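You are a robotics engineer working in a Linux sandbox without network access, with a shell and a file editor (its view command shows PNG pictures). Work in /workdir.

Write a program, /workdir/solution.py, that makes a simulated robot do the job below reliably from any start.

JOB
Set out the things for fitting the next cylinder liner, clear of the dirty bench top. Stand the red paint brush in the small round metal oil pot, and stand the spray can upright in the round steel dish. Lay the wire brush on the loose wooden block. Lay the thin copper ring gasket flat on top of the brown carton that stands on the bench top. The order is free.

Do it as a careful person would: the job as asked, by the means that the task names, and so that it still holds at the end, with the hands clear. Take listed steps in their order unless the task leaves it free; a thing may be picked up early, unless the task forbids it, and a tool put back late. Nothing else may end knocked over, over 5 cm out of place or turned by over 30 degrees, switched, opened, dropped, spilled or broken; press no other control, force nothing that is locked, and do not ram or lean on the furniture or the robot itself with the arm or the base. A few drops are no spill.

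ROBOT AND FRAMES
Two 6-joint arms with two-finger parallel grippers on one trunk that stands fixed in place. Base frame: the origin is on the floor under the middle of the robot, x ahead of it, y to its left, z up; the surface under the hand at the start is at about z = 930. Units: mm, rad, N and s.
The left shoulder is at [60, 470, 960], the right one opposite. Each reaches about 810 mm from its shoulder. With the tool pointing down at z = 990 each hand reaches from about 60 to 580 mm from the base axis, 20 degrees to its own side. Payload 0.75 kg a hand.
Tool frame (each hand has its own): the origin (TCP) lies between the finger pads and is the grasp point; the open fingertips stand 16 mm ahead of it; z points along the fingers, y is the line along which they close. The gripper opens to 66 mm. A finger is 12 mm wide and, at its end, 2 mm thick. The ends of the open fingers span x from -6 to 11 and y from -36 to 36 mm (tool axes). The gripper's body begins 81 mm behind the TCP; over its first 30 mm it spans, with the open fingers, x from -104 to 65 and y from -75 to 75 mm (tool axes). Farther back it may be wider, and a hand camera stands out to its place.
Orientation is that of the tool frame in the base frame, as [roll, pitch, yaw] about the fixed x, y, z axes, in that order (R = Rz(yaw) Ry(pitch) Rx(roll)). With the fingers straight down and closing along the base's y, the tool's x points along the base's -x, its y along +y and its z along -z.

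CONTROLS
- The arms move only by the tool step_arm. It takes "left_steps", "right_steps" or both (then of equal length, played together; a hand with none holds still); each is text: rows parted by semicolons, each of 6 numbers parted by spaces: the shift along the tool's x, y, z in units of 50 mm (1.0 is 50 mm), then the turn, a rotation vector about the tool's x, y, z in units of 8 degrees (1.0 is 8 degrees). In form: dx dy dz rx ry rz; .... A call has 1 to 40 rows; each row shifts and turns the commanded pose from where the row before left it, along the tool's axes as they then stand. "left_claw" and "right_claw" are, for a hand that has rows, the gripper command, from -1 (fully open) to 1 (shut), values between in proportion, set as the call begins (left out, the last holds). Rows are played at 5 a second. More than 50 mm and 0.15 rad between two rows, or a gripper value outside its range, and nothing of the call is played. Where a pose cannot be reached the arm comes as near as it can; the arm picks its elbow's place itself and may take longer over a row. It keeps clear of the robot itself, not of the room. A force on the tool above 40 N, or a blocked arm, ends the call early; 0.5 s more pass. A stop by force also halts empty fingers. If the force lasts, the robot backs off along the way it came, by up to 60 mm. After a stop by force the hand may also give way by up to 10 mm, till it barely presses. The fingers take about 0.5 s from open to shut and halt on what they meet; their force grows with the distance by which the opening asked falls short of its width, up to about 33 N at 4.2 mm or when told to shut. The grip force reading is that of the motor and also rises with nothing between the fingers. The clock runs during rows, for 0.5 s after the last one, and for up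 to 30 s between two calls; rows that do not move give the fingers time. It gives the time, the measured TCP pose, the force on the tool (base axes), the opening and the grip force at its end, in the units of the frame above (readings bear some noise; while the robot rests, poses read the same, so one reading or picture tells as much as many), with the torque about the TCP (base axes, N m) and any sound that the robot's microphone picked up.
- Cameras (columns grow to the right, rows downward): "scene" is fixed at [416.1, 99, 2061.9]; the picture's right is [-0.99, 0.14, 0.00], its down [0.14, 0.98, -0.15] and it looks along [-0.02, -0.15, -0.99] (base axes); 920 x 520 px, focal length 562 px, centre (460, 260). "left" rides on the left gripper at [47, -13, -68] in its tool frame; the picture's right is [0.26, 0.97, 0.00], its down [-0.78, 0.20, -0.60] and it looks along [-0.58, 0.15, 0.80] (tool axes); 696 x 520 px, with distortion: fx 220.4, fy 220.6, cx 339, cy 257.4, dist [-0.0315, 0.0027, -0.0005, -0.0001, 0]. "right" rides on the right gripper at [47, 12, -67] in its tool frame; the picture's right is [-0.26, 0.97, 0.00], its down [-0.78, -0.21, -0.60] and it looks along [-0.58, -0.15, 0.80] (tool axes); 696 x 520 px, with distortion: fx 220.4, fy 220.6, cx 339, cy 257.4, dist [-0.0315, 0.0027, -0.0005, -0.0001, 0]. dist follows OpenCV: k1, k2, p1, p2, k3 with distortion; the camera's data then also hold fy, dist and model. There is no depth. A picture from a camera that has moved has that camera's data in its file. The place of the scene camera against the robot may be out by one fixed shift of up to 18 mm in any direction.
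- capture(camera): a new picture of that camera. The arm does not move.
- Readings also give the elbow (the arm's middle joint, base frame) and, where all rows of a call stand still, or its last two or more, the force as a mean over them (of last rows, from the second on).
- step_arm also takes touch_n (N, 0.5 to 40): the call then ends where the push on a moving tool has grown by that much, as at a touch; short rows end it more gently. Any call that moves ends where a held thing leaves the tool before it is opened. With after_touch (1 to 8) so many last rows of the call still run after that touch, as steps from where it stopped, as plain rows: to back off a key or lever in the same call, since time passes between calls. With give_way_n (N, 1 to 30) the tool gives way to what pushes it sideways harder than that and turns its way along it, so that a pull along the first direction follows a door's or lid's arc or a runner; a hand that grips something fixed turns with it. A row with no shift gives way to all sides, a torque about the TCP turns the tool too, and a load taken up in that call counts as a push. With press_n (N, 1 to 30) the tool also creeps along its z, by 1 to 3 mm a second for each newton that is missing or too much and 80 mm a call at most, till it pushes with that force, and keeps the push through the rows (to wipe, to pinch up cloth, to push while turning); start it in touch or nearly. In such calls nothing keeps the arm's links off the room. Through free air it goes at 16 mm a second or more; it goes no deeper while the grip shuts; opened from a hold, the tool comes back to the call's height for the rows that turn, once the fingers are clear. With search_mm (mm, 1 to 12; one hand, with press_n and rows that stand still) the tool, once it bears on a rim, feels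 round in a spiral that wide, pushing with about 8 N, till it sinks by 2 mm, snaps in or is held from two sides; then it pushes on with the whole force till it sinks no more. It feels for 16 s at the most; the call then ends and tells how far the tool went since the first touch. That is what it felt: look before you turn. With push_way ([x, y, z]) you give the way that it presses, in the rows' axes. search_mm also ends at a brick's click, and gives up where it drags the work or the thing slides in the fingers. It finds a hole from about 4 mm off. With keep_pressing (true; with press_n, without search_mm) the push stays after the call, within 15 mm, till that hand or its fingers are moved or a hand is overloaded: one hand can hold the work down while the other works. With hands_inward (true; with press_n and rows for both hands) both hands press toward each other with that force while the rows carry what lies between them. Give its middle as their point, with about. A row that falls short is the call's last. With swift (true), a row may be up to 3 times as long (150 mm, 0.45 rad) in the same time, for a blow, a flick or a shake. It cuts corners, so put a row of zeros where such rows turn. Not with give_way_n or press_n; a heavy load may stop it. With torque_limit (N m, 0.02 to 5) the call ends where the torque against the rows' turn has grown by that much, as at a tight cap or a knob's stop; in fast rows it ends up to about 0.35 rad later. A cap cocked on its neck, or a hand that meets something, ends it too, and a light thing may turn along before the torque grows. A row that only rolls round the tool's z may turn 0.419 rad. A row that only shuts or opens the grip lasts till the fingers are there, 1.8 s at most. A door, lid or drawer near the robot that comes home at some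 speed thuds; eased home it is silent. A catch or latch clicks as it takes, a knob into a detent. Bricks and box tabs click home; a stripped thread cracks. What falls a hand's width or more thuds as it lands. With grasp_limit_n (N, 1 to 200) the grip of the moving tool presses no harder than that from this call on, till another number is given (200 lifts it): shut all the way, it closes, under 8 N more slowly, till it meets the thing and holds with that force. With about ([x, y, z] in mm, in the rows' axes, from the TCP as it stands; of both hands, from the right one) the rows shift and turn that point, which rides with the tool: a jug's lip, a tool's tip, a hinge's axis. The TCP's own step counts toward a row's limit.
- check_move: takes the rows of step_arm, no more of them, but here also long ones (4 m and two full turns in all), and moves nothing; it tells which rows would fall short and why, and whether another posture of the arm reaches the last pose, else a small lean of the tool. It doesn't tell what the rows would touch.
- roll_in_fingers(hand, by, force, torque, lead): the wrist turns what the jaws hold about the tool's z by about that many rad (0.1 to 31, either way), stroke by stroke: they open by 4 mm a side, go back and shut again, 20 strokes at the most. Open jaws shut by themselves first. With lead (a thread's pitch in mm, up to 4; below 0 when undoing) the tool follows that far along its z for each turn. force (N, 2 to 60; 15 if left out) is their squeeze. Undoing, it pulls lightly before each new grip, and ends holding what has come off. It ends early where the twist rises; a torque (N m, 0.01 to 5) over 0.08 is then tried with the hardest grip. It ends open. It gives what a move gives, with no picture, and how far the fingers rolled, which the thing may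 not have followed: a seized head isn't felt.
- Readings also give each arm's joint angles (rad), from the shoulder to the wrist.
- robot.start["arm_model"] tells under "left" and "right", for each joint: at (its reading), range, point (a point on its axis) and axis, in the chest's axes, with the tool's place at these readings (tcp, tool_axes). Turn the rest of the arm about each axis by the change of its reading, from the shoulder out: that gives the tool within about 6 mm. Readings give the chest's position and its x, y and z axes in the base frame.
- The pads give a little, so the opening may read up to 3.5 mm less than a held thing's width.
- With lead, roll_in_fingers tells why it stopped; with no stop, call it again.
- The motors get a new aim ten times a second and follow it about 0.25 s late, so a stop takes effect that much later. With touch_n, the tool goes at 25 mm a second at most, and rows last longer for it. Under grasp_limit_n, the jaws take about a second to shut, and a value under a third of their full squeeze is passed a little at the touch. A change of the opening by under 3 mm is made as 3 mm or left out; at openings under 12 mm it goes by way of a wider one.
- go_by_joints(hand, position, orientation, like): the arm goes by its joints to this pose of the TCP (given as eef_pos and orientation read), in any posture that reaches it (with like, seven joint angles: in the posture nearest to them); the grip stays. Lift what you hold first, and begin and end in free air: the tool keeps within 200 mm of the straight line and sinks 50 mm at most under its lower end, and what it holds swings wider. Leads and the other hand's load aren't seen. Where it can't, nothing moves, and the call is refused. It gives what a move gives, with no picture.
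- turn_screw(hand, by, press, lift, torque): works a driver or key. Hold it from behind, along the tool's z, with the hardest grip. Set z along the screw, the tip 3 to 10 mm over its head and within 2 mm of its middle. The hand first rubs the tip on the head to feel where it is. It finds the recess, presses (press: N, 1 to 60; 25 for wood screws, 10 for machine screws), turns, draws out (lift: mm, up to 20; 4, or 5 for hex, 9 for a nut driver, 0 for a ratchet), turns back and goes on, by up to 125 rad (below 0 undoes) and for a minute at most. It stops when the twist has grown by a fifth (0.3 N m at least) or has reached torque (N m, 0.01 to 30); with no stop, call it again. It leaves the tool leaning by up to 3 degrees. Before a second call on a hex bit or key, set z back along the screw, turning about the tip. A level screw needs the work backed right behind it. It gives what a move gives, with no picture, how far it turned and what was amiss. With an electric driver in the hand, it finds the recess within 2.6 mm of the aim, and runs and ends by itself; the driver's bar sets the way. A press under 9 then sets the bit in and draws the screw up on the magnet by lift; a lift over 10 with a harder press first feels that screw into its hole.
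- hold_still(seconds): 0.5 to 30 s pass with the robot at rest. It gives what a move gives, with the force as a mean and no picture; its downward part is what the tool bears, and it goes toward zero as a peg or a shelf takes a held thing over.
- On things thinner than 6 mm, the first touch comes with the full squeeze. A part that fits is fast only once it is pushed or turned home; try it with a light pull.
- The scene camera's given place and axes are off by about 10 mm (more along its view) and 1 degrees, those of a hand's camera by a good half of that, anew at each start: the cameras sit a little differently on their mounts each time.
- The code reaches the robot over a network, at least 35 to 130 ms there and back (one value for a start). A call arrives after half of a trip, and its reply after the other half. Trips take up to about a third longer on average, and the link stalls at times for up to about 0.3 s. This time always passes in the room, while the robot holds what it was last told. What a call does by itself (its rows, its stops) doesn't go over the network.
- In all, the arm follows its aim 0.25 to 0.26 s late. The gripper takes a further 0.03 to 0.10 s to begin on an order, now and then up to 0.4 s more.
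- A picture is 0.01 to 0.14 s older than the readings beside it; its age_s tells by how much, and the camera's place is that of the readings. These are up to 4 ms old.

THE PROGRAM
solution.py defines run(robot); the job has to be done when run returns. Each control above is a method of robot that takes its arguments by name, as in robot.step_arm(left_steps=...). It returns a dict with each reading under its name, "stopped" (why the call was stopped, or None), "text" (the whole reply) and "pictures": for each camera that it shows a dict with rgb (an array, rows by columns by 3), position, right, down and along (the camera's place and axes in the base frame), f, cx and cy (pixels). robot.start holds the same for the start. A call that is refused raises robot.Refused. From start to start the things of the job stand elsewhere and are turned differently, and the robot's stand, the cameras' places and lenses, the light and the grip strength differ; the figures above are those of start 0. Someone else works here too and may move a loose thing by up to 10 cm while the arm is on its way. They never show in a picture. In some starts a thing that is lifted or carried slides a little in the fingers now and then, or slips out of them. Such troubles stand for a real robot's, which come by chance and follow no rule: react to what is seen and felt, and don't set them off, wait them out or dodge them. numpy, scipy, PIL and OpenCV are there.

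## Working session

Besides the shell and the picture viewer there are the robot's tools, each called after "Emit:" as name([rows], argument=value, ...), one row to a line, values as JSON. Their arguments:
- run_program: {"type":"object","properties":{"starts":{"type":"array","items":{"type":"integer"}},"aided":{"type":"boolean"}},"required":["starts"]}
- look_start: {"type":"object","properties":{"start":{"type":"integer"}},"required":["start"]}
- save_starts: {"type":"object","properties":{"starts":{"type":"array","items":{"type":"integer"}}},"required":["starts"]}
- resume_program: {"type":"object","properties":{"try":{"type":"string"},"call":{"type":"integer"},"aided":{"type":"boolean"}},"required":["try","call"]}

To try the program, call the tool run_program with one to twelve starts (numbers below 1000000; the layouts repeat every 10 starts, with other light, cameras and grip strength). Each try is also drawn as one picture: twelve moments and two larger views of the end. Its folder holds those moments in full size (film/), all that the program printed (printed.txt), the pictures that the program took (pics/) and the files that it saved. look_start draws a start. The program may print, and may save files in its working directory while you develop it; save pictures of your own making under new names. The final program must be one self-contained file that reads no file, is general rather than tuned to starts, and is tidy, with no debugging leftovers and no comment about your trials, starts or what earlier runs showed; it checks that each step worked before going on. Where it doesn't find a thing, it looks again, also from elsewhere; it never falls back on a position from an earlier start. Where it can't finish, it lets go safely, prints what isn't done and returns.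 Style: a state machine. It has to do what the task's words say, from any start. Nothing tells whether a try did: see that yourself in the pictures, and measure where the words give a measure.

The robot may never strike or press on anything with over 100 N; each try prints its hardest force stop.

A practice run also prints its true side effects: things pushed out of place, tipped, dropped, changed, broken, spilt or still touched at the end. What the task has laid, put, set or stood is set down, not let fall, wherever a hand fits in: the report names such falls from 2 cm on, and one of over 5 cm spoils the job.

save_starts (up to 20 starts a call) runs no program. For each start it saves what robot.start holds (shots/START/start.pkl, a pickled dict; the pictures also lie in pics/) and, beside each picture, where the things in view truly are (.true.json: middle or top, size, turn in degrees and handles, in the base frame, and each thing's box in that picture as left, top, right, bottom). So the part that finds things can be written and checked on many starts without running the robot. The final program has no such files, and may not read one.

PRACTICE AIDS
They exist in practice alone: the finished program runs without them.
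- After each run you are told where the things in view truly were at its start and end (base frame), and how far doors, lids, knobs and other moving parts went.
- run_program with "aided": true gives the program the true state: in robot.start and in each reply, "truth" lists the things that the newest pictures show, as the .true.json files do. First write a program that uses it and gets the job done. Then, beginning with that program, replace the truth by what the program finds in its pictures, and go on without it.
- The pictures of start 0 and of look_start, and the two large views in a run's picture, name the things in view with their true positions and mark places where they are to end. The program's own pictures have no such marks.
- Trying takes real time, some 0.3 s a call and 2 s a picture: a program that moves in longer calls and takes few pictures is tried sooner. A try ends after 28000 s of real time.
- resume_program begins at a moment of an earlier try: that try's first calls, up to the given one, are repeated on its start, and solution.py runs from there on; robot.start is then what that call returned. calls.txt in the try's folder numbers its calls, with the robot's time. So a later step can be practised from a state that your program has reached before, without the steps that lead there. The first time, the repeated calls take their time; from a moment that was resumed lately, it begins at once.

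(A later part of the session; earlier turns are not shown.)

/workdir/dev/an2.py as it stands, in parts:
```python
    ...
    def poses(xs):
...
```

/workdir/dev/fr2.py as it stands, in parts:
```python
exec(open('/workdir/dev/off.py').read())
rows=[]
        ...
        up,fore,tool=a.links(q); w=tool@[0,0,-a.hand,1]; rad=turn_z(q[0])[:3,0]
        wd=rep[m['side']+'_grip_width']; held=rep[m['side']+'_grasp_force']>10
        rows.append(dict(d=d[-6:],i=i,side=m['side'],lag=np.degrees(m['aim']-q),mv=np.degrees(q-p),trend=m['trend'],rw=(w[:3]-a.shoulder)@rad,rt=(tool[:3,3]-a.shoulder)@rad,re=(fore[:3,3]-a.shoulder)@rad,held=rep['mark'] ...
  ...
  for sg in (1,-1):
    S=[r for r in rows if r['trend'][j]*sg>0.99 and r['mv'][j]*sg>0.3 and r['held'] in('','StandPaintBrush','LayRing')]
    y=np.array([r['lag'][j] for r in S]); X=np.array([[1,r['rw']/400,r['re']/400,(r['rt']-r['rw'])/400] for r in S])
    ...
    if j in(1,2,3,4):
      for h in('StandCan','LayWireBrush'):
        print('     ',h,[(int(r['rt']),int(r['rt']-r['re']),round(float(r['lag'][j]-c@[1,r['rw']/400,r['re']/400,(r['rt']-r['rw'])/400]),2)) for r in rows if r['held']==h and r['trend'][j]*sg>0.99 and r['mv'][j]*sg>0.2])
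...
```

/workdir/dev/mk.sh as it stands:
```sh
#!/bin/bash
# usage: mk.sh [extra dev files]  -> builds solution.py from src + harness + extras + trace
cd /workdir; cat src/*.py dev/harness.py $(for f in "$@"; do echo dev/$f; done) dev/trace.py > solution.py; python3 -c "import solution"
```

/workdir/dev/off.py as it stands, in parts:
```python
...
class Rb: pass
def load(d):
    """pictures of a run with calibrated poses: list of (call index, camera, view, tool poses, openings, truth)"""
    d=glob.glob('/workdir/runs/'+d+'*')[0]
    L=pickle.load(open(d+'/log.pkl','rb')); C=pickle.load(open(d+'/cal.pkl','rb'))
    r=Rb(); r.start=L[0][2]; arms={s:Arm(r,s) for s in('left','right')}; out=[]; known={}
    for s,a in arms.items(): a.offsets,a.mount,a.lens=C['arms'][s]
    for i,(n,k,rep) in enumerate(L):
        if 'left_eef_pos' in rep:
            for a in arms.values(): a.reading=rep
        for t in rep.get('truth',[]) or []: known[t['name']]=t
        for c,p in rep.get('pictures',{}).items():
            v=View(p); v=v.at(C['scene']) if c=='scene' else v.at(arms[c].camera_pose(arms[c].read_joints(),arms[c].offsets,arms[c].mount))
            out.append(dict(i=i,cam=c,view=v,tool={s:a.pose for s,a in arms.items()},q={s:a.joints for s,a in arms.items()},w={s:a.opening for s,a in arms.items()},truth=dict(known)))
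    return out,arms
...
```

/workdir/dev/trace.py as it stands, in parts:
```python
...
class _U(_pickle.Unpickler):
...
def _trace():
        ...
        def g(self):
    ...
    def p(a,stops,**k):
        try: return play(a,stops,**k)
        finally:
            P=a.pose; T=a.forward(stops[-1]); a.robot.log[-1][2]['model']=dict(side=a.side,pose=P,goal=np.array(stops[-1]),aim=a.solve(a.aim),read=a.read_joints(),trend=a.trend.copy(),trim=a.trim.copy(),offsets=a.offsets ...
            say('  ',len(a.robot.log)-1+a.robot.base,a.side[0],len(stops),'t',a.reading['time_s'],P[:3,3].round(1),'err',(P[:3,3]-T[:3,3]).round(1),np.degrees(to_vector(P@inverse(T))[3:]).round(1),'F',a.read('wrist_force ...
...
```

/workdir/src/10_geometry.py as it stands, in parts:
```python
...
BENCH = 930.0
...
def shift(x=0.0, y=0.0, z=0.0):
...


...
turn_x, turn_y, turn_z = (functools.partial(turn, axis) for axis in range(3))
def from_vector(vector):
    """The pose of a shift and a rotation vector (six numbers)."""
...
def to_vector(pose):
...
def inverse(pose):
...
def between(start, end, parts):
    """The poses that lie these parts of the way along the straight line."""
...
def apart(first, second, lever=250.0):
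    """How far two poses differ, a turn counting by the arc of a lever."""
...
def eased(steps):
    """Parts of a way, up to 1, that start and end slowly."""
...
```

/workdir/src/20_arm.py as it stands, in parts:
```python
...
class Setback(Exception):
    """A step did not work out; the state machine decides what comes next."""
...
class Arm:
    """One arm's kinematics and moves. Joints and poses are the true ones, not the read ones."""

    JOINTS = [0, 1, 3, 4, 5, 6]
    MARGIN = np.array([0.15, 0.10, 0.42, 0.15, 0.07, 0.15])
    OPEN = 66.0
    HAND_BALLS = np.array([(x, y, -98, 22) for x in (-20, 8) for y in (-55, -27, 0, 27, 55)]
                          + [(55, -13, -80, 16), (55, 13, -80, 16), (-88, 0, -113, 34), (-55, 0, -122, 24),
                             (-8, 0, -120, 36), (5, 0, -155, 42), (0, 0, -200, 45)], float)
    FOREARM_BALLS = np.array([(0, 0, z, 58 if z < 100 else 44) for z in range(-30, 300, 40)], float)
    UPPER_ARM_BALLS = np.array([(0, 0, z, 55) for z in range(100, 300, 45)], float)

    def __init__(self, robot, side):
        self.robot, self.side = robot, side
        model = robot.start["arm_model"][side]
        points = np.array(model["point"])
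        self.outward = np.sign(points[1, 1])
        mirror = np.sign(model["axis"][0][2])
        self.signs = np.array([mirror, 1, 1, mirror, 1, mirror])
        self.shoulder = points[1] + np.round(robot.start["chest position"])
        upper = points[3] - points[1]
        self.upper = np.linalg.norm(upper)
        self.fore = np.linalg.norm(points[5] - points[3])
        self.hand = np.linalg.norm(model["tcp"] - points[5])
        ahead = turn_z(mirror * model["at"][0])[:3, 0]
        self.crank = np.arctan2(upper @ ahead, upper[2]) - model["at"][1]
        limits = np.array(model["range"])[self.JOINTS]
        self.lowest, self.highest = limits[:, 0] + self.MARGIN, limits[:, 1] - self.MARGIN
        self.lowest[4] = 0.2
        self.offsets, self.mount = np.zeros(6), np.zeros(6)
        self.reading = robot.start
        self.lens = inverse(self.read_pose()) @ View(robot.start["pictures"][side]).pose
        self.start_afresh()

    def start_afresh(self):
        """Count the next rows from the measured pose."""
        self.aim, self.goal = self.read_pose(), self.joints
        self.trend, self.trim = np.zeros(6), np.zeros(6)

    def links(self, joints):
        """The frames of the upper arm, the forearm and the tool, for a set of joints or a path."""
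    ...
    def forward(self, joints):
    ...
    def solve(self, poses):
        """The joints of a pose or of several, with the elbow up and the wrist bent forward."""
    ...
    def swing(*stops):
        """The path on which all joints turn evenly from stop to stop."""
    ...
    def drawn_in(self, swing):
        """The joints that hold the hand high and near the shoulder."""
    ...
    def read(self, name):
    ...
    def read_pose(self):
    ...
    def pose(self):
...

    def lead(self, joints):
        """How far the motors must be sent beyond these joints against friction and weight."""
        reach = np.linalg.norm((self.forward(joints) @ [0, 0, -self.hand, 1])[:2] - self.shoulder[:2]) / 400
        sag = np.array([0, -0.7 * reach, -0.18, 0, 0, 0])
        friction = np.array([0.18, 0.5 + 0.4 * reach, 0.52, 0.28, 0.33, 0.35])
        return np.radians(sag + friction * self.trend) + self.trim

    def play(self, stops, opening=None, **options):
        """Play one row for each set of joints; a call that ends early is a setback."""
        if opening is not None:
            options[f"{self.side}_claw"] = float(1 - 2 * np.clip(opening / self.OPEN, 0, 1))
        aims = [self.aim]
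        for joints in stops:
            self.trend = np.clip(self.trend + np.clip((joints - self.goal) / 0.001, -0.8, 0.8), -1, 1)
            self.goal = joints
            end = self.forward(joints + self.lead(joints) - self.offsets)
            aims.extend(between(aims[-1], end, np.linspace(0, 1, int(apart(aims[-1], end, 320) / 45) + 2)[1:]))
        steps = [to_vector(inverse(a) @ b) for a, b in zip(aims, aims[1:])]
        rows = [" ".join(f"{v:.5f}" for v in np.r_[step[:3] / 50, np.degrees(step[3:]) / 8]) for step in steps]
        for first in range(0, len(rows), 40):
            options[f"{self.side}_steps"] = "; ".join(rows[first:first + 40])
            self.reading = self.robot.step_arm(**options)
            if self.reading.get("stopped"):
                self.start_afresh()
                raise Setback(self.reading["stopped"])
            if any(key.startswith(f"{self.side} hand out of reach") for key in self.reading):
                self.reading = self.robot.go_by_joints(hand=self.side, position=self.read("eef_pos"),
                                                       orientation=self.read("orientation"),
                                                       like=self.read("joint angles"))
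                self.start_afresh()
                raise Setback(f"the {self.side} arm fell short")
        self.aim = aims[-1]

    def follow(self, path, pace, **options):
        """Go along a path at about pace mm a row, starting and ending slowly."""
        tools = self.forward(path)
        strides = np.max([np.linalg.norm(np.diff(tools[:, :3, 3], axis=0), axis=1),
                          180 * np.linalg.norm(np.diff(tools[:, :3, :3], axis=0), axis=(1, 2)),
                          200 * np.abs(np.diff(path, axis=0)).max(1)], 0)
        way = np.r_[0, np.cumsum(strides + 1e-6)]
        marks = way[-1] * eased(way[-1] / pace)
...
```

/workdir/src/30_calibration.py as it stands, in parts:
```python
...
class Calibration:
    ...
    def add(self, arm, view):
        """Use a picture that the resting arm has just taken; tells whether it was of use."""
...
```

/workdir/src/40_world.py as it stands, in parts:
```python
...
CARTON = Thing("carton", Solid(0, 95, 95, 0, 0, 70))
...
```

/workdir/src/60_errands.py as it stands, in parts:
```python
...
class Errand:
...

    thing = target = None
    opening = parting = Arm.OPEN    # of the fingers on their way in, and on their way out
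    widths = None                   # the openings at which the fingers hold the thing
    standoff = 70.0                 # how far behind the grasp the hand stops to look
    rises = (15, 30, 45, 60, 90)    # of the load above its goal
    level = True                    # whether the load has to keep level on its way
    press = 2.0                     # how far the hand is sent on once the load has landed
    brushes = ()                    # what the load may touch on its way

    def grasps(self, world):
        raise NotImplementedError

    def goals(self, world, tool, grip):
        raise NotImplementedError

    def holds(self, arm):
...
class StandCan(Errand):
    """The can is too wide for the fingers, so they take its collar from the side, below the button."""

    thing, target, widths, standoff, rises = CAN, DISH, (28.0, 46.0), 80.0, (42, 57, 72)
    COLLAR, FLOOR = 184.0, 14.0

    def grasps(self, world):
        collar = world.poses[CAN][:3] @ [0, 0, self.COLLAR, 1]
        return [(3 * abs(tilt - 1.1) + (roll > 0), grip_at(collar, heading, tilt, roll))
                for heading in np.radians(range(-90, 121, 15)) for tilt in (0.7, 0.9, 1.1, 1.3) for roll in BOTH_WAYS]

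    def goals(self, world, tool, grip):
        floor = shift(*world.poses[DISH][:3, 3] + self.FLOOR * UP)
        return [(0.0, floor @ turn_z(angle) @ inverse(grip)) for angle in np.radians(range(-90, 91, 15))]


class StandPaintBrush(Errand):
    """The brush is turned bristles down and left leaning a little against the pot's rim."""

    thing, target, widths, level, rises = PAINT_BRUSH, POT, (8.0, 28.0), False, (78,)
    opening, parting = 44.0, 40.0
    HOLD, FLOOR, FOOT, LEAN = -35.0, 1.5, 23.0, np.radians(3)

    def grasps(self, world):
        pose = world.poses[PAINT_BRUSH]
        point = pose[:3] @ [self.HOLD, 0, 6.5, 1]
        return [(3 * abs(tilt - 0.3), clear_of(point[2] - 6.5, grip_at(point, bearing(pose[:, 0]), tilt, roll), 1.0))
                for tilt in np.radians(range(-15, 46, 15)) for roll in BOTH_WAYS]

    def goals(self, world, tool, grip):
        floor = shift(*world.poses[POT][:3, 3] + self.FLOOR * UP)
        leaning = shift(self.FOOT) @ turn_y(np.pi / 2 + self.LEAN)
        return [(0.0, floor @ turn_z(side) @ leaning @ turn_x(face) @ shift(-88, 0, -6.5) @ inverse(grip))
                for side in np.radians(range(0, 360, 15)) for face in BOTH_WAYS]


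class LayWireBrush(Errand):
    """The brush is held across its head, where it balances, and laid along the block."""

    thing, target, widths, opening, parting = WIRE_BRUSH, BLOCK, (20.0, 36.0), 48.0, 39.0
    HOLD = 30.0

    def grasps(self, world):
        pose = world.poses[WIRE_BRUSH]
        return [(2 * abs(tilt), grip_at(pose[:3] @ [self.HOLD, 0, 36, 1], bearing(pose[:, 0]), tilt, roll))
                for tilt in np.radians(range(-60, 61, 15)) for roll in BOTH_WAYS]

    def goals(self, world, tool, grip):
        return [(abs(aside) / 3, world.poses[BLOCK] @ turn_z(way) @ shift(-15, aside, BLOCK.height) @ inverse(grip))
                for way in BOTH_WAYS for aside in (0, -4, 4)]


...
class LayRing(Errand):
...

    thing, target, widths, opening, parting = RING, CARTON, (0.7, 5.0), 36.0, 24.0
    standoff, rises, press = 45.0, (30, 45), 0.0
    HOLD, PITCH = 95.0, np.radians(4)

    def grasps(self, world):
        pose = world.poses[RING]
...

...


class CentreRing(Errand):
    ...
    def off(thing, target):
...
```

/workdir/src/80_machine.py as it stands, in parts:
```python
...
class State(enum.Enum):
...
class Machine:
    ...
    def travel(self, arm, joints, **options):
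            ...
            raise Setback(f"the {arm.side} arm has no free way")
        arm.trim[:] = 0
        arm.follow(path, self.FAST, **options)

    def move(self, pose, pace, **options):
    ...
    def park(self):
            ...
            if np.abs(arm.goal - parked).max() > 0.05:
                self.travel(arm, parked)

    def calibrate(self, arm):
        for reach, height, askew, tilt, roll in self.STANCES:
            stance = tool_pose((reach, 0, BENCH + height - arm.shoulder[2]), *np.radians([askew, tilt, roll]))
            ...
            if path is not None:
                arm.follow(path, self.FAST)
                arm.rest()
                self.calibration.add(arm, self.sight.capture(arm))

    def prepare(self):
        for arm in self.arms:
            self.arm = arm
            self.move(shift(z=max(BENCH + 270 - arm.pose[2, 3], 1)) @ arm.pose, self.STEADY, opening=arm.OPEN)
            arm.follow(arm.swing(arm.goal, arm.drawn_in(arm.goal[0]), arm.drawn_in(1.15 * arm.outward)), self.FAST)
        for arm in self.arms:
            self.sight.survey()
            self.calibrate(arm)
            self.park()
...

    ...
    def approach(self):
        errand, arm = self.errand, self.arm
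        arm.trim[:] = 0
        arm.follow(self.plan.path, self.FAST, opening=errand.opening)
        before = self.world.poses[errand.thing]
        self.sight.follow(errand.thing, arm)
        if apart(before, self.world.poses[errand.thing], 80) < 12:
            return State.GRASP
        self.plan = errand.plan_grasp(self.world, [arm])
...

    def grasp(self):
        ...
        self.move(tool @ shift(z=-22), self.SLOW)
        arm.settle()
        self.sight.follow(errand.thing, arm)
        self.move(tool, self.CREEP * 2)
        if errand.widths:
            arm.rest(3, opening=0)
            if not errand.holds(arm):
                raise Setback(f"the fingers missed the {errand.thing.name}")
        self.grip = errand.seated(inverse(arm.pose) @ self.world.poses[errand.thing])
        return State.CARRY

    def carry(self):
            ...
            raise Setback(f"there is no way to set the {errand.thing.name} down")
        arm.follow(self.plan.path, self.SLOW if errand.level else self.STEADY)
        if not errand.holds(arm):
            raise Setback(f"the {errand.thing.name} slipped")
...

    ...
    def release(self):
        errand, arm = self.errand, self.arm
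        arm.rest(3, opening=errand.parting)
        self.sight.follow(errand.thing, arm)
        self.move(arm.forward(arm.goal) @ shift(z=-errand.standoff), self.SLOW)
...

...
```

```bash
cd /workdir && cat > dev/fr3.py <<'E'
exec(open('/workdir/dev/off.py').read())
rows=[]; groups=[]
for d in sys.argv[1:]:
    d=glob.glob('/workdir/runs/'+d+'*')[0]
    L=pickle.load(open(d+'/log.pkl','rb')); r=Rb(); r.start=L[0][2]; A={s:Arm(r,s) for s in('left','right')}; prev={}
    for s in A: groups.append((d,s,A[s],A[s].read_pose()))
    dead=set()
    for i,(n,k,rep) in enumerate(L):
        m=rep.get('model')
        if not m: continue
        if rep.get('stopped'): dead.add(m['side'])
        if m['side'] in dead: continue
        a=A[m['side']]; q=m['read']; p=prev.get(m['side'],q); prev[m['side']]=q
        up,fore,tool=a.links(q); w=tool@[0,0,-a.hand,1]; rad=turn_z(q[0])[:3,0]; held=rep[m['side']+'_grasp_force']>10
        rows.append(dict(g=[g[:2] for g in groups].index((d,m['side'])),i=i,aim=a.forward(m['aim']),q=q,mv=np.degrees(q-p),trend=m['trend'],rw=(w[:3]-a.shoulder)@rad,rt=(tool[:3,3]-a.shoulder)@rad,re=(fore[:3,3]-a.shoulder)@rad,held=rep['mark'][1] if held else '',mark=rep['mark']))
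G=len(groups); Q=np.array([r['q'] for r in rows]); AIM=np.array([r['aim'] for r in rows]); g=np.array([r['g'] for r in rows]); T=np.array([r['trend'] for r in rows]); MV=np.array([r['mv'] for r in rows])
ok=(abs(T)>0.99)&(MV*T>0.3); light=np.array([r['held'] in('','StandPaintBrush','LayRing') for r in rows]); RW=np.array([r['rw'] for r in rows])/400; RT=np.array([r['rt'] for r in rows])/400; RE=np.array([r['re'] for r in rows])/400
def lags(x):
    out=np.zeros_like(Q)
    for k,(d,s,a,P0) in enumerate(groups):
        D=P0@from_vector(x[6*k:6*k+6]*[1,1,1,.01,.01,.01])@inverse(P0); out[g==k]=np.degrees(a.solve(D@AIM[g==k])-Q[g==k])
    return out
def model(c):
    c=c.reshape(6,4); lever=np.stack([RW,RW,RW-RE,RT-RW,RT-RW,RT-RW],1)
    return c[:,0]+c[:,1]*lever+T*(c[:,2]+c[:,3]*lever)
f=lambda x:np.r_[((lags(x)-model(x[6*G:]))*ok*light[:,None]).ravel(),0.01*x]
x=least_squares(f,np.zeros(6*G+24),loss='soft_l1',f_scale=0.08).x
for k,(d,s,a,P0) in enumerate(groups):
    C=P0@from_vector(x[6*k:6*k+6]*[1,1,1,.01,.01,.01]); print(d[-6:],s,'read',P0[:3,3],Rotation.from_matrix(P0[:3,:3]).as_euler('xyz').round(3).tolist(),'cmd',C[:3,3],Rotation.from_matrix(C[:3,:3]).as_euler('xyz').round(3).tolist())
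print(x[6*G:].reshape(6,4)); E=lags(x)-model(x[6*G:])
for j in range(6):
    u=ok[:,j]&light; print(j,'mad',np.median(abs(E[u,j])).round(3),'p90',np.percentile(abs(E[u,j]),90).round(2),'friction by arm',np.array([np.median((E*T)[u&(g==k),j]) for k in range(G)]))
for r,e,o in zip(rows,E,ok):
    if r['held'] in('StandCan','LayWireBrush') and o.any(): print(r['g'],r['held'][-5:],int(r['rt']),int(r['rt']-r['re']),int(r['rt']-r['rw']),np.where(o,e,np.nan),r['trend'].round())
E
python3 dev/fr3.py 007_start3 007_start4
```

```text
start3 left read [ 282.3  214.8 1178.8] [3.133, -0.007, -3.141] cmd [ 281.97  216.73 1181.33] [3.139, 0.007, -3.135]
start3 right read [ 300.5 -469.9 1158.1] [3.141, -0.007, -3.138] cmd [ 299.25 -470.89 1160.93] [-3.141, 0.003, -3.138]
start4 left read [ 293.   199.8 1178.9] [3.133, -0.005, 3.141] cmd [ 291.21  202.01 1182.91] [-3.14, 0.004, -3.141]
start4 right read [ 300.7 -470.3 1158.1] [-3.14, -0.007, -3.141] cmd [ 298.25 -471.15 1160.82] [-3.139, 0.001, -3.141]
[[ 0.15 -0.12  0.15 -0.02]
 [ 1.05 -2.46 -0.55  1.7 ]
 [-0.01 -0.17  0.74 -0.45]
 [ 0.11  0.24  0.17 -0.27]
 [ 0.02 -0.39  0.21  0.01]
 [ 0.04 -0.55  0.13 -0.25]]
0 mad 0.147 p90 0.46 friction by arm [ 0.   -0.02 -0.01  0.01]
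1 mad 0.151 p90 0.45 friction by arm [-0.06  0.01  0.01  0.04]
2 mad 0.173 p90 0.59 friction by arm [ 0.08 -0.04  0.   -0.08]
3 mad 0.211 p90 0.56 friction by arm [-0.04  0.01  0.02  0.17]
4 mad 0.174 p90 0.47 friction by arm [-0.   -0.03  0.01 -0.02]
5 mad 0.214 p90 0.54 friction by arm [-0.   -0.   -0.01  0.04]
1 ndCan 304 321 27 [  nan   nan   nan -0.28   nan   nan] [-1.  1.  1. -1. -1.  0.]
1 ndCan 559 431 134 [-0.01 -0.49 -0.31 -0.57 -0.36  0.07] [-1.  1. -1.  1. -1. -1.]
1 ndCan 561 433 134 [  nan   nan -0.44 -1.38  0.3   0.94] [-1. -1.  1. -1. -1.  1.]
1 ndCan 556 433 134 [ 0.07 -0.25   nan -1.03 -0.04  0.38] [ 1. -1. -1. -1.  1.  1.]
1 ndCan 557 435 135 [  nan   nan -0.62   nan   nan  0.14] [-1. -1. -1.  1. -1. -1.]
1 ndCan 557 434 134 [  nan   nan -0.28 -0.52 -0.19  0.12] [-1. -0.  1. -1. -1.  1.]
1 ndCan 556 433 134 [  nan   nan -0.36 -0.55 -0.34  0.03] [-1.  1.  1. -1. -1.  1.]
0 Brush 480 296 -1 [ 0.08 -0.01 -0.21   nan -0.44 -0.32] [-1.  1. -1.  1.  1. -1.]
0 Brush 481 298 -1 [  nan   nan -0.16   nan -0.17   nan] [-1. -1.  1.  1. -1. -1.]
0 Brush 480 300 0 [ nan 0.86  nan  nan  nan  nan] [ 1. -1. -1. -1.  1. -1.]
0 Brush 480 301 1 [  nan   nan -0.39   nan -0.03   nan] [ 1. -1.  1. -1. -1. -1.]
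0 Brush 480 301 1 [  nan   nan  0.16   nan -0.47   nan] [ 1. -1.  1. -1. -1. -1.]
3 ndCan 269 306 11 [  nan   nan   nan   nan  0.32 -0.1 ] [-1.  1.  1. -1. -1. -1.]
3 ndCan 506 422 123 [-0.17 -0.34 -0.98 -0.02 -0.16 -0.71] [-1.  1. -1.  1. -1. -1.]
3 ndCan 508 424 124 [ 0.15   nan -0.39 -0.79  0.21  0.32] [-1. -1.  1. -1. -1.  1.]
3 ndCan 508 424 124 [nan nan nan nan 0.1 nan] [ 1. -1. -1. -1.  1.  1.]
3 ndCan 507 425 125 [  nan -0.51 -0.58   nan   nan  0.49] [ 1. -1. -1. -1.  1. -1.]
3 ndCan 506 424 126 [  nan   nan -0.42 -0.93 -0.18  0.27] [ 1.  1.  1. -1. -1.  1.]
3 ndCan 506 424 126 [  nan   nan -0.25 -0.91 -0.11  0.27] [ 1.  1.  1. -1. -1.  1.]
2 Brush 504 302 4 [-0.05 -0.15 -0.07  0.14  0.03 -0.22] [-1.  1. -1. -1.  1. -1.]
2 Brush 504 302 3 [  nan   nan -0.05   nan  0.03   nan] [-1. -1.  1. -1. -1. -1.]
2 Brush 503 303 4 [  nan   nan -0.9    nan  0.89   nan] [ 1. -1.  1. -1. -1. -1.]
2 Brush 503 303 4 [  nan   nan  0.44   nan -0.33   nan] [ 1. -1.  1. -1. -1. -1.]
```

```bash
cd /workdir && python3 - <<'E'
import re
p='src/20_arm.py'; s=open(p).read()
a=s.index("    def lead(self, joints):")
s=s[:a]+'''    def lead(self, joints):
        """How far the motors must be sent beyond these joints against friction and weight."""
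        tool, nudged = self.forward(joints), self.forward(joints + 0.001 * np.eye(6))
        levers = (nudged[:, 2, 3] - tool[2, 3]) / 0.001
        reach = np.linalg.norm((tool @ [0, 0, -self.hand, 1])[:2] - self.shoulder[:2]) / 400
        sag = np.array([0, -0.7 * reach, -0.18, 0, 0, 0])
        friction = np.array([0.18, 0.5 + 0.4 * reach, 0.52, 0.28, 0.33, 0.35])
        learnt = (self.trims[0] * (1 - self.trend) + self.trims[1] * (1 + self.trend)) / 2
        return np.radians(sag + friction * self.trend) + self.burden * levers / self.STIFFNESS + learnt

    def play(self, stops, opening=None, **options):
        """Play one row for each set of joints; a call that ends early is a setback."""
        if opening is not None:
            options[f"{self.side}_claw"] = float(1 - 2 * np.clip(opening / self.OPEN, 0, 1))
        aims = [self.aim]
        for joints in stops:
            self.trend = np.clip(self.trend + np.clip((joints - self.goal) / 0.001, -0.8, 0.8), -1, 1)
            self.goal = joints
            end = self.forward(joints + self.lead(joints) - self.offsets)
            aims.extend(between(aims[-1], end, np.linspace(0, 1, int(apart(aims[-1], end, 320) / 45) + 2)[1:]))
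        steps = [to_vector(inverse(a) @ b) for a, b in zip(aims, aims[1:])]
        rows = [" ".join(f"{v:.5f}" for v in np.r_[step[:3] / 50, np.degrees(step[3:]) / 8]) for step in steps]
        for first in range(0, len(rows), 40):
            options[f"{self.side}_steps"] = "; ".join(rows[first:first + 40])
            self.reading = self.robot.step_arm(**options)
            short = any(key.startswith(f"{self.side} hand out of reach") for key in self.reading)
            if short or self.reading.get("stopped"):
                self.start_afresh()
                raise Setback(self.reading.get("stopped") or f"the {self.side} arm fell short")
        self.aim = aims[-1]

    def synchronise(self):
        """In free air, make the robot's commanded pose the one from which the rows are counted."""
        angles = Rotation.from_matrix(self.aim[:3, :3]).as_euler("xyz")
        self.reading = self.robot.go_by_joints(hand=self.side, position=self.aim[:3, 3].tolist(),
                                               orientation=angles.tolist(), like=self.read("joint angles"))
        self.synchronised = True

    def follow(self, path, pace, **options):
        """Go along a path at about pace mm a row, starting and ending slowly."""
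        tools = self.forward(path)
        strides = np.max([np.linalg.norm(np.diff(tools[:, :3, 3], axis=0), axis=1),
                          180 * np.linalg.norm(np.diff(tools[:, :3, :3], axis=0), axis=(1, 2)),
                          200 * np.abs(np.diff(path, axis=0)).max(1)], 0)
        way = np.r_[0, np.cumsum(strides + 1e-6)]
        parts = np.r_[eased(way[-1] / pace), 1.0]
        stops = np.stack([np.interp(parts * way[-1], way, joint) for joint in path.T], -1)
        self.goal = self.origin = self.joints
        self.play(stops + np.outer(1 - parts, self.origin - path[0]), **options)

    def rest(self, rows=1, **options):
        self.play([self.goal] * rows, **options)

    def learn(self):
        """After a move through free air, note what each joint lacks in the way that it was turning."""
        error, moved = self.goal - self.joints, self.joints - self.origin
        telling = (error * self.trend > 0) | (moved * self.trend > 0.002)
        ways = np.array([self.trend < -0.9, self.trend > 0.9])
        self.trims = np.clip(self.trims + 0.8 * error * telling * ways, -0.02, 0.02)

    def settle(self, tolerance=1.5, tries=5):
        """Nudge the joints that friction has left off the goal."""
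        self.learn()
        for _ in range(tries):
            if apart(self.pose, self.forward(self.goal), 85) < tolerance:
                break
            self.origin = self.joints
            error = self.goal - self.origin
            self.trend = np.where(np.abs(error) > self.DEAD_BAND, np.sign(error), self.trend)
            self.rest(2)
            self.learn()
'''
s=s.replace('''        self.aim, self.goal = self.read_pose(), self.joints
        self.trend, self.trim = np.zeros(6), np.zeros(6)
''','''        self.aim, self.synchronised = self.read_pose(), False
        self.goal = self.origin = self.joints
        self.trend, self.trims = np.zeros(6), np.zeros((2, 6))
''')
s=s.replace('''    OPEN = 66.0
''','''    DEAD_BAND = np.radians([0.1, 0.1, 0.1, 0.2, 0.2, 0.3])
    STIFFNESS = np.array([200e3, 220e3, 180e3, 32e3, 45e3, 30e3])
    OPEN = 66.0
''')
s=s.replace("        self.reading = robot.start\n","        self.reading, self.burden = robot.start, 0.0\n")
open(p,'w').write(s)

p='src/60_errands.py'; s=open(p).read()
s=s.replace("HOLD, FLOOR, FOOT, LEAN = -35.0, 1.5, 23.0, np.radians(3)","HOLD, FLOOR, FOOT, LEAN = -35.0, 2.0, 22.0, np.radians(7)")
s=s.replace("RING, CARTON, (0.7, 5.0), 36.0, 24.0","RING, CARTON, (-1.0, 5.0), 36.0, 24.0").replace("standoff, rises, press = 45.0, (30, 45), 0.0","standoff, rises, press = 45.0, (40, 55), 0.0").replace("HOLD, PITCH = 95.0,","HOLD, PITCH = 99.5,")
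s=s.replace("    brushes = ()  ","    weight = 0.0                    # of the load, in N\n    brushes = ()  ")
s=s.replace("    COLLAR, FLOOR = 184.0, 14.0","    weight, COLLAR, FLOOR = 3.0, 184.0, 14.0").replace("    HOLD = 30.0","    weight, HOLD = 1.3, 30.0")
open(p,'w').write(s)

p='src/80_machine.py'; s=open(p).read()
s=s.replace("arm.trim[:] = 0","arm.trims[:] = 0")
s=s.replace('''            self.arm = arm
            self.move(shift(z=max(BENCH + 270 - arm.pose[2, 3], 1)) @ arm.pose, self.STEADY, opening=arm.OPEN)
            arm.follow(arm.swing(arm.goal, arm.drawn_in(arm.goal[0]), arm.drawn_in(1.15 * arm.outward)), self.FAST)
''','''            self.arm = arm
            raised = arm.goal + [0, -0.15, 0, 0, 0, 0]
            arm.follow(arm.swing(arm.goal, raised, arm.drawn_in(arm.goal[0]), arm.drawn_in(1.15 * arm.outward)),
                       self.FAST, opening=arm.OPEN)
            arm.synchronise()
''')
s=s.replace('''                self.travel(arm, parked)
''','''                self.travel(arm, parked)
            if not arm.synchronised:
                arm.synchronise()
''')
s=s.replace('''                arm.follow(path, self.FAST)
                arm.rest()
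''','''                arm.follow(path, self.FAST)
                arm.rest()
''')
s=s.replace('''        arm.settle()
        self.sight.follow(errand.thing, arm)
        self.move(tool, self.CREEP * 2)
''','''        arm.settle()
        before = self.world.poses[errand.thing]
        self.sight.follow(errand.thing, arm)
        if apart(before, self.world.poses[errand.thing], 80) > 4:
            self.move(tool @ shift(z=-errand.standoff), self.SLOW)
            return State.SURVEY
        self.move(tool, self.CREEP * 2)
''')
s=s.replace("        arm.follow(self.plan.path, self.SLOW if errand.level else self.STEADY)\n","        arm.burden = errand.weight\n        arm.follow(self.plan.path, self.SLOW if errand.level else self.STEADY)\n")
s=s.replace('''            arm.settle()
            self.move(shift(z=8) @ goal, self.SLOW)
''','''            arm.settle(2.5)
            self.move(shift(z=8) @ goal, self.SLOW)
            arm.settle()
''')
s=s.replace("        arm.rest(3, opening=errand.parting)\n","        arm.burden = 0.0\n        arm.rest(3, opening=errand.parting)\n")
s=s.replace('''        errand, arm = self.errand, self.arm
        self.sight.follow(errand.thing, arm)
        arm.rest(3, opening=errand.opening)
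''','''        errand, arm = self.errand, self.arm
        if not errand:
            return State.END
        self.sight.follow(errand.thing, arm)
        arm.burden = 0.0
        arm.rest(3, opening=errand.opening)
''')
open(p,'w').write(s)
p='dev/trace.py'; s=open(p).read(); s=s.replace("trim=a.trim.copy()","trim=a.trims.copy(),burden=a.burden"); open(p,'w').write(s)
E
dev/mk.sh truthsight.py && df -h /workdir | tail -1 && du -sh runs
```

```text
/dev/vda        252G  2.7G   79G   4% /
1.2G	runs
```

Emit:
run_program(starts=[1,2,5,7], aided=true)

```text
start 1: the program ran to its end; ended at 386 s after 224 calls; force stops 0; side effects: none; picture: runs/010_start1/film.png
truly, at the start (base frame, mm): paint brush middle [429.0, -106.0, 937.0], turned 161.0 degrees; oil pot middle [619.0, -125.0, 960.0], turned 107.0 degrees; spray can middle [371.0, -293.0, 1029.0], turned -1.0 degrees; steel parts dish middle [617.0, -276.0, 951.0], turned -6.0 degrees; wire brush middle [593.0, 390.0, 950.0], turned 110.0 degrees; wooden block middle [600.0, 170.0, 950.0], turned 0.0 degrees; copper gasket middle [430.0, 50.0, 931.0], turned -90.0 degrees; liner seals box middle [640.0, 50.0, 965.0], turned -90.0 degrees; spray button middle [372.0, -294.0, 1138.0], slid to -0.0 (shut 0.0, open 4.0)
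truly, at the end (base frame, mm): paint brush middle [654.0, -119.0, 993.0], turned -170.0 degrees; oil pot middle [621.0, -126.0, 960.0], turned 108.0 degrees; spray can middle [620.0, -276.0, 1043.0], turned 29.0 degrees; steel parts dish middle [617.0, -276.0, 951.0], turned -6.0 degrees; wire brush middle [622.0, 181.0, 990.0], turned -179.0 degrees; wooden block middle [600.0, 170.0, 950.0], turned 0.0 degrees; copper gasket middle [636.0, 51.0, 1001.0], turned -84.0 degrees; liner seals box middle [640.0, 50.0, 965.0], turned -90.0 degrees; vice screw bar middle [230.0, -940.0, 976.0], turned to 0.0 degrees (shut 0.0, open 200.0); vice jaw middle [304.0, -940.0, 1000.0], slid to 0.0 (shut 0.0, open 80.0); rubber mallet middle [400.0, -700.0, 959.0], turned -90.0 degrees
truly, parts that move: spray button slides from 0 (shut) to 4 (open) mm: -0 at the start, -0 to -0 on the way, -0 at the end; vice jaw slides from 0 (shut) to 80 (open) mm: 0 at the start, 0 to 0 on the way, 0 at the end; vice screw bar turns from 0 (shut) to 200 (open) degrees: 0 at the start, 0 to 0 on the way, 0 at the end; spanner drawer slides from 0 (shut) to 340 (open) mm: 0 at the start, 0 to 0 on the way, 0 at the end; reel drum turns from 0 (shut) to 360 (open) degrees: -0 at the start, -0 to -0 on the way, -0 at the end; gauge plunger slides from 0 (shut) to 10 (open) mm: 2 at the start, 2 to 2 on the way, 2 at the end

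start 2: the program ran to its end; ended at 373 s after 208 calls; force stops 0; side effects: none; picture: runs/010_start2/film.png
truly, at the start (base frame, mm): paint brush middle [325.0, -168.0, 937.0], turned 103.0 degrees; oil pot middle [572.0, -28.0, 960.0], turned 106.0 degrees; spray can middle [259.0, -303.0, 1029.0], turned -1.0 degrees; steel parts dish middle [505.0, -191.0, 951.0], turned -81.0 degrees; wire brush middle [453.0, 528.0, 950.0], turned -6.0 degrees; wooden block middle [539.0, 297.0, 950.0], turned 177.0 degrees; copper gasket middle [330.0, 150.0, 931.0], turned -90.0 degrees; liner seals box middle [540.0, 150.0, 965.0], turned -90.0 degrees; spray button middle [260.0, -304.0, 1138.0], slid to -0.0 (shut 0.0, open 4.0); head nut middle [500.0, -320.0, 940.0], turned -90.0 degrees; spanner drawer middle [372.0, -185.0, 800.0], slid to 0.0 (shut 0.0, open 340.0); head nut middle [506.0, -368.0, 940.0], turned -73.0 degrees; inlet valve middle [575.0, -330.0, 1024.0], turned -90.0 degrees
truly, at the end (base frame, mm): paint brush middle [606.0, -9.0, 993.0], turned -154.0 degrees; oil pot middle [575.0, -23.0, 960.0], turned 106.0 degrees; spray can middle [505.0, -188.0, 1043.0], turned 13.0 degrees; steel parts dish middle [505.0, -191.0, 951.0], turned -81.0 degrees; wire brush middle [528.0, 306.0, 990.0], turned -4.0 degrees; wooden block middle [539.0, 297.0, 950.0], turned 177.0 degrees; copper gasket middle [531.0, 153.0, 1001.0], turned -84.0 degrees; liner seals box middle [540.0, 150.0, 965.0], turned -90.0 degrees; vice jaw middle [204.0, -840.0, 1000.0], slid to 0.0 (shut 0.0, open 80.0); vice screw bar middle [130.0, -840.0, 976.0], turned to 0.0 degrees (shut 0.0, open 200.0); rubber mallet middle [300.0, -600.0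, 959.0], turned -90.0 degrees
truly, parts that move: spray button slides from 0 (shut) to 4 (open) mm: -0 at the start, -0 to -0 on the way, -0 at the end; spanner drawer slides from 0 (shut) to 340 (open) mm: 0 at the start, 0 to 0 on the way, 0 at the end; vice jaw slides from 0 (shut) to 80 (open) mm: 0 at the start, 0 to 0 on the way, 0 at the end; vice screw bar turns from 0 (shut) to 200 (open) degrees: 0 at the start, 0 to 0 on the way, 0 at the end; pump lever turns from 0 (shut) to 28 (open) degrees: -0 at the start, -0 to -0 on the way, -0 at the end; gauge plunger slides from 0 (shut) to 10 (open) mm: 2 at the start, 2 to 2 on the way, 2 at the end; reel drum turns from 0 (shut) to 360 (open) degrees: -0 at the start, -0 to -0 on the way, -0 at the end

start 5: the program ran to its end; ended at 370 s after 212 calls; force stops 0; side effects: none; picture: runs/010_start5/film.png
truly, at the start (base frame, mm): paint brush middle [387.0, -183.0, 937.0], turned -9.0 degrees; oil pot middle [609.0, -184.0, 960.0], turned -156.0 degrees; spray can middle [364.0, -288.0, 1029.0], turned -91.0 degrees; steel parts dish middle [568.0, -340.0, 951.0], turned -169.0 degrees; wire brush middle [543.0, 352.0, 950.0], turned -55.0 degrees; wooden block middle [573.0, 165.0, 950.0], turned -180.0 degrees; copper gasket middle [380.0, 0.0, 931.0], turned -90.0 degrees; liner seals box middle [590.0, 0.0, 965.0], turned -90.0 degrees; spray button middle [363.0, -289.0, 1138.0], slid to -0.0 (shut 0.0, open 4.0)
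truly, at the end (base frame, mm): paint brush middle [642.0, -165.0, 993.0], turned -155.0 degrees; oil pot middle [612.0, -180.0, 960.0], turned -155.0 degrees; spray can middle [569.0, -339.0, 1043.0], turned -91.0 degrees; steel parts dish middle [568.0, -340.0, 951.0], turned -169.0 degrees; wire brush middle [563.0, 170.0, 990.0], turned 0.0 degrees; wooden block middle [573.0, 165.0, 950.0], turned -180.0 degrees; copper gasket middle [583.0, 2.0, 1001.0], turned -82.0 degrees; liner seals box middle [590.0, 0.0, 965.0], turned -90.0 degrees; rubber mallet middle [350.0, -750.0, 959.0], turned -90.0 degrees; vice jaw middle [255.0, -990.0, 1000.0], slid to 0.0 (shut 0.0, open 80.0); vice screw bar middle [180.0, -990.0, 976.0], turned to 0.0 degrees (shut 0.0, open 200.0)
truly, parts that move: spray button slides from 0 (shut) to 4 (open) mm: -0 at the start, -0 to -0 on the way, -0 at the end; vice jaw slides from 0 (shut) to 80 (open) mm: 0 at the start, 0 to 0 on the way, 0 at the end; vice screw bar turns from 0 (shut) to 200 (open) degrees: 0 at the start, 0 to 0 on the way, 0 at the end; gauge plunger slides from 0 (shut) to 10 (open) mm: 2 at the start, 2 to 2 on the way, 2 at the end; spanner drawer slides from 0 (shut) to 340 (open) mm: 0 at the start, 0 to 0 on the way, 0 at the end; lamp switch turns from -12 (shut) to 12 (open) degrees: 12 at the start, 12 to 12 on the way, 12 at the end; reel drum turns from 0 (shut) to 360 (open) degrees: -0 at the start, -0 to -0 on the way, -0 at the end

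start 7: the program ran to its end; ended at 476 s after 289 calls; force stops 0; side effects: none; picture: runs/010_start7/film.png
truly, at the start (base frame, mm): paint brush middle [330.0, -282.0, 937.0], turned -99.0 degrees; oil pot middle [690.0, -158.0, 960.0], turned -8.0 degrees; spray can middle [409.0, -451.0, 1029.0], turned -5.0 degrees; steel parts dish middle [591.0, -353.0, 951.0], turned -97.0 degrees; wire brush middle [499.0, 268.0, 950.0], turned 14.0 degrees; wooden block middle [550.0, 120.0, 950.0], turned 0.0 degrees; copper gasket middle [380.0, 0.0, 931.0], turned -90.0 degrees; liner seals box middle [590.0, 0.0, 965.0], turned -90.0 degrees; spray button middle [410.0, -452.0, 1138.0], slid to -0.0 (shut 0.0, open 4.0); lamp switch middle [256.0, 722.0, 801.0], turned to 12.0 degrees (shut -12.0, open 12.0); spanner drawer middle [421.0, -335.0, 800.0], slid to 0.0 (shut 0.0, open 340.0)
truly, at the end (base frame, mm): paint brush middle [656.0, -156.0, 992.0], turned -4.0 degrees; oil pot middle [690.0, -158.0, 960.0], turned -8.0 degrees; spray can middle [593.0, -354.0, 1043.0], turned 26.0 degrees; steel parts dish middle [591.0, -353.0, 951.0], turned -97.0 degrees; wire brush middle [530.0, 219.0, 944.0], turned 28.0 degrees; wooden block middle [550.0, 119.0, 950.0], turned 1.0 degrees; copper gasket middle [584.0, -3.0, 1001.0], turned -89.0 degrees; liner seals box middle [590.0, -1.0, 965.0], turned -90.0 degrees; rubber mallet middle [350.0, -750.0, 959.0], turned -90.0 degrees; vice jaw middle [254.0, -990.0, 1000.0], slid to 0.0 (shut 0.0, open 80.0); vice screw bar middle [180.0, -990.0, 976.0], turned to 0.0 degrees (shut 0.0, open 200.0)
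truly, parts that move: spray button slides from 0 (shut) to 4 (open) mm: -0 at the start, -0 to -0 on the way, -0 at the end; lamp switch turns from -12 (shut) to 12 (open) degrees: 12 at the start, 12 to 12 on the way, 12 at the end; spanner drawer slides from 0 (shut) to 340 (open) mm: 0 at the start, 0 to 0 on the way, 0 at the end; vice jaw slides from 0 (shut) to 80 (open) mm: 0 at the start, 0 to 0 on the way, 0 at the end; vice screw bar turns from 0 (shut) to 200 (open) degrees: 0 at the start, 0 to 0 on the way, 0 at the end; gauge plunger slides from 0 (shut) to 10 (open) mm: 2 at the start, 2 to 2 on the way, 2 at the end; reel drum turns from 0 (shut) to 360 (open) degrees: -0 at the start, -0 to -0 on the way, -0 at the end
carry: stopped in row 10 (left hand): the held thing left the tool; the commanded pose is now the measured one
grasp: the fingers missed the wire brush
grasp: the fingers missed the wire brush
grasp: the fingers missed the wire brush
grasp: the fingers missed the wire brush
grasp: the fingers missed the wire brush
grasp: the fingers missed the copper ring
Not done: wire brush
```

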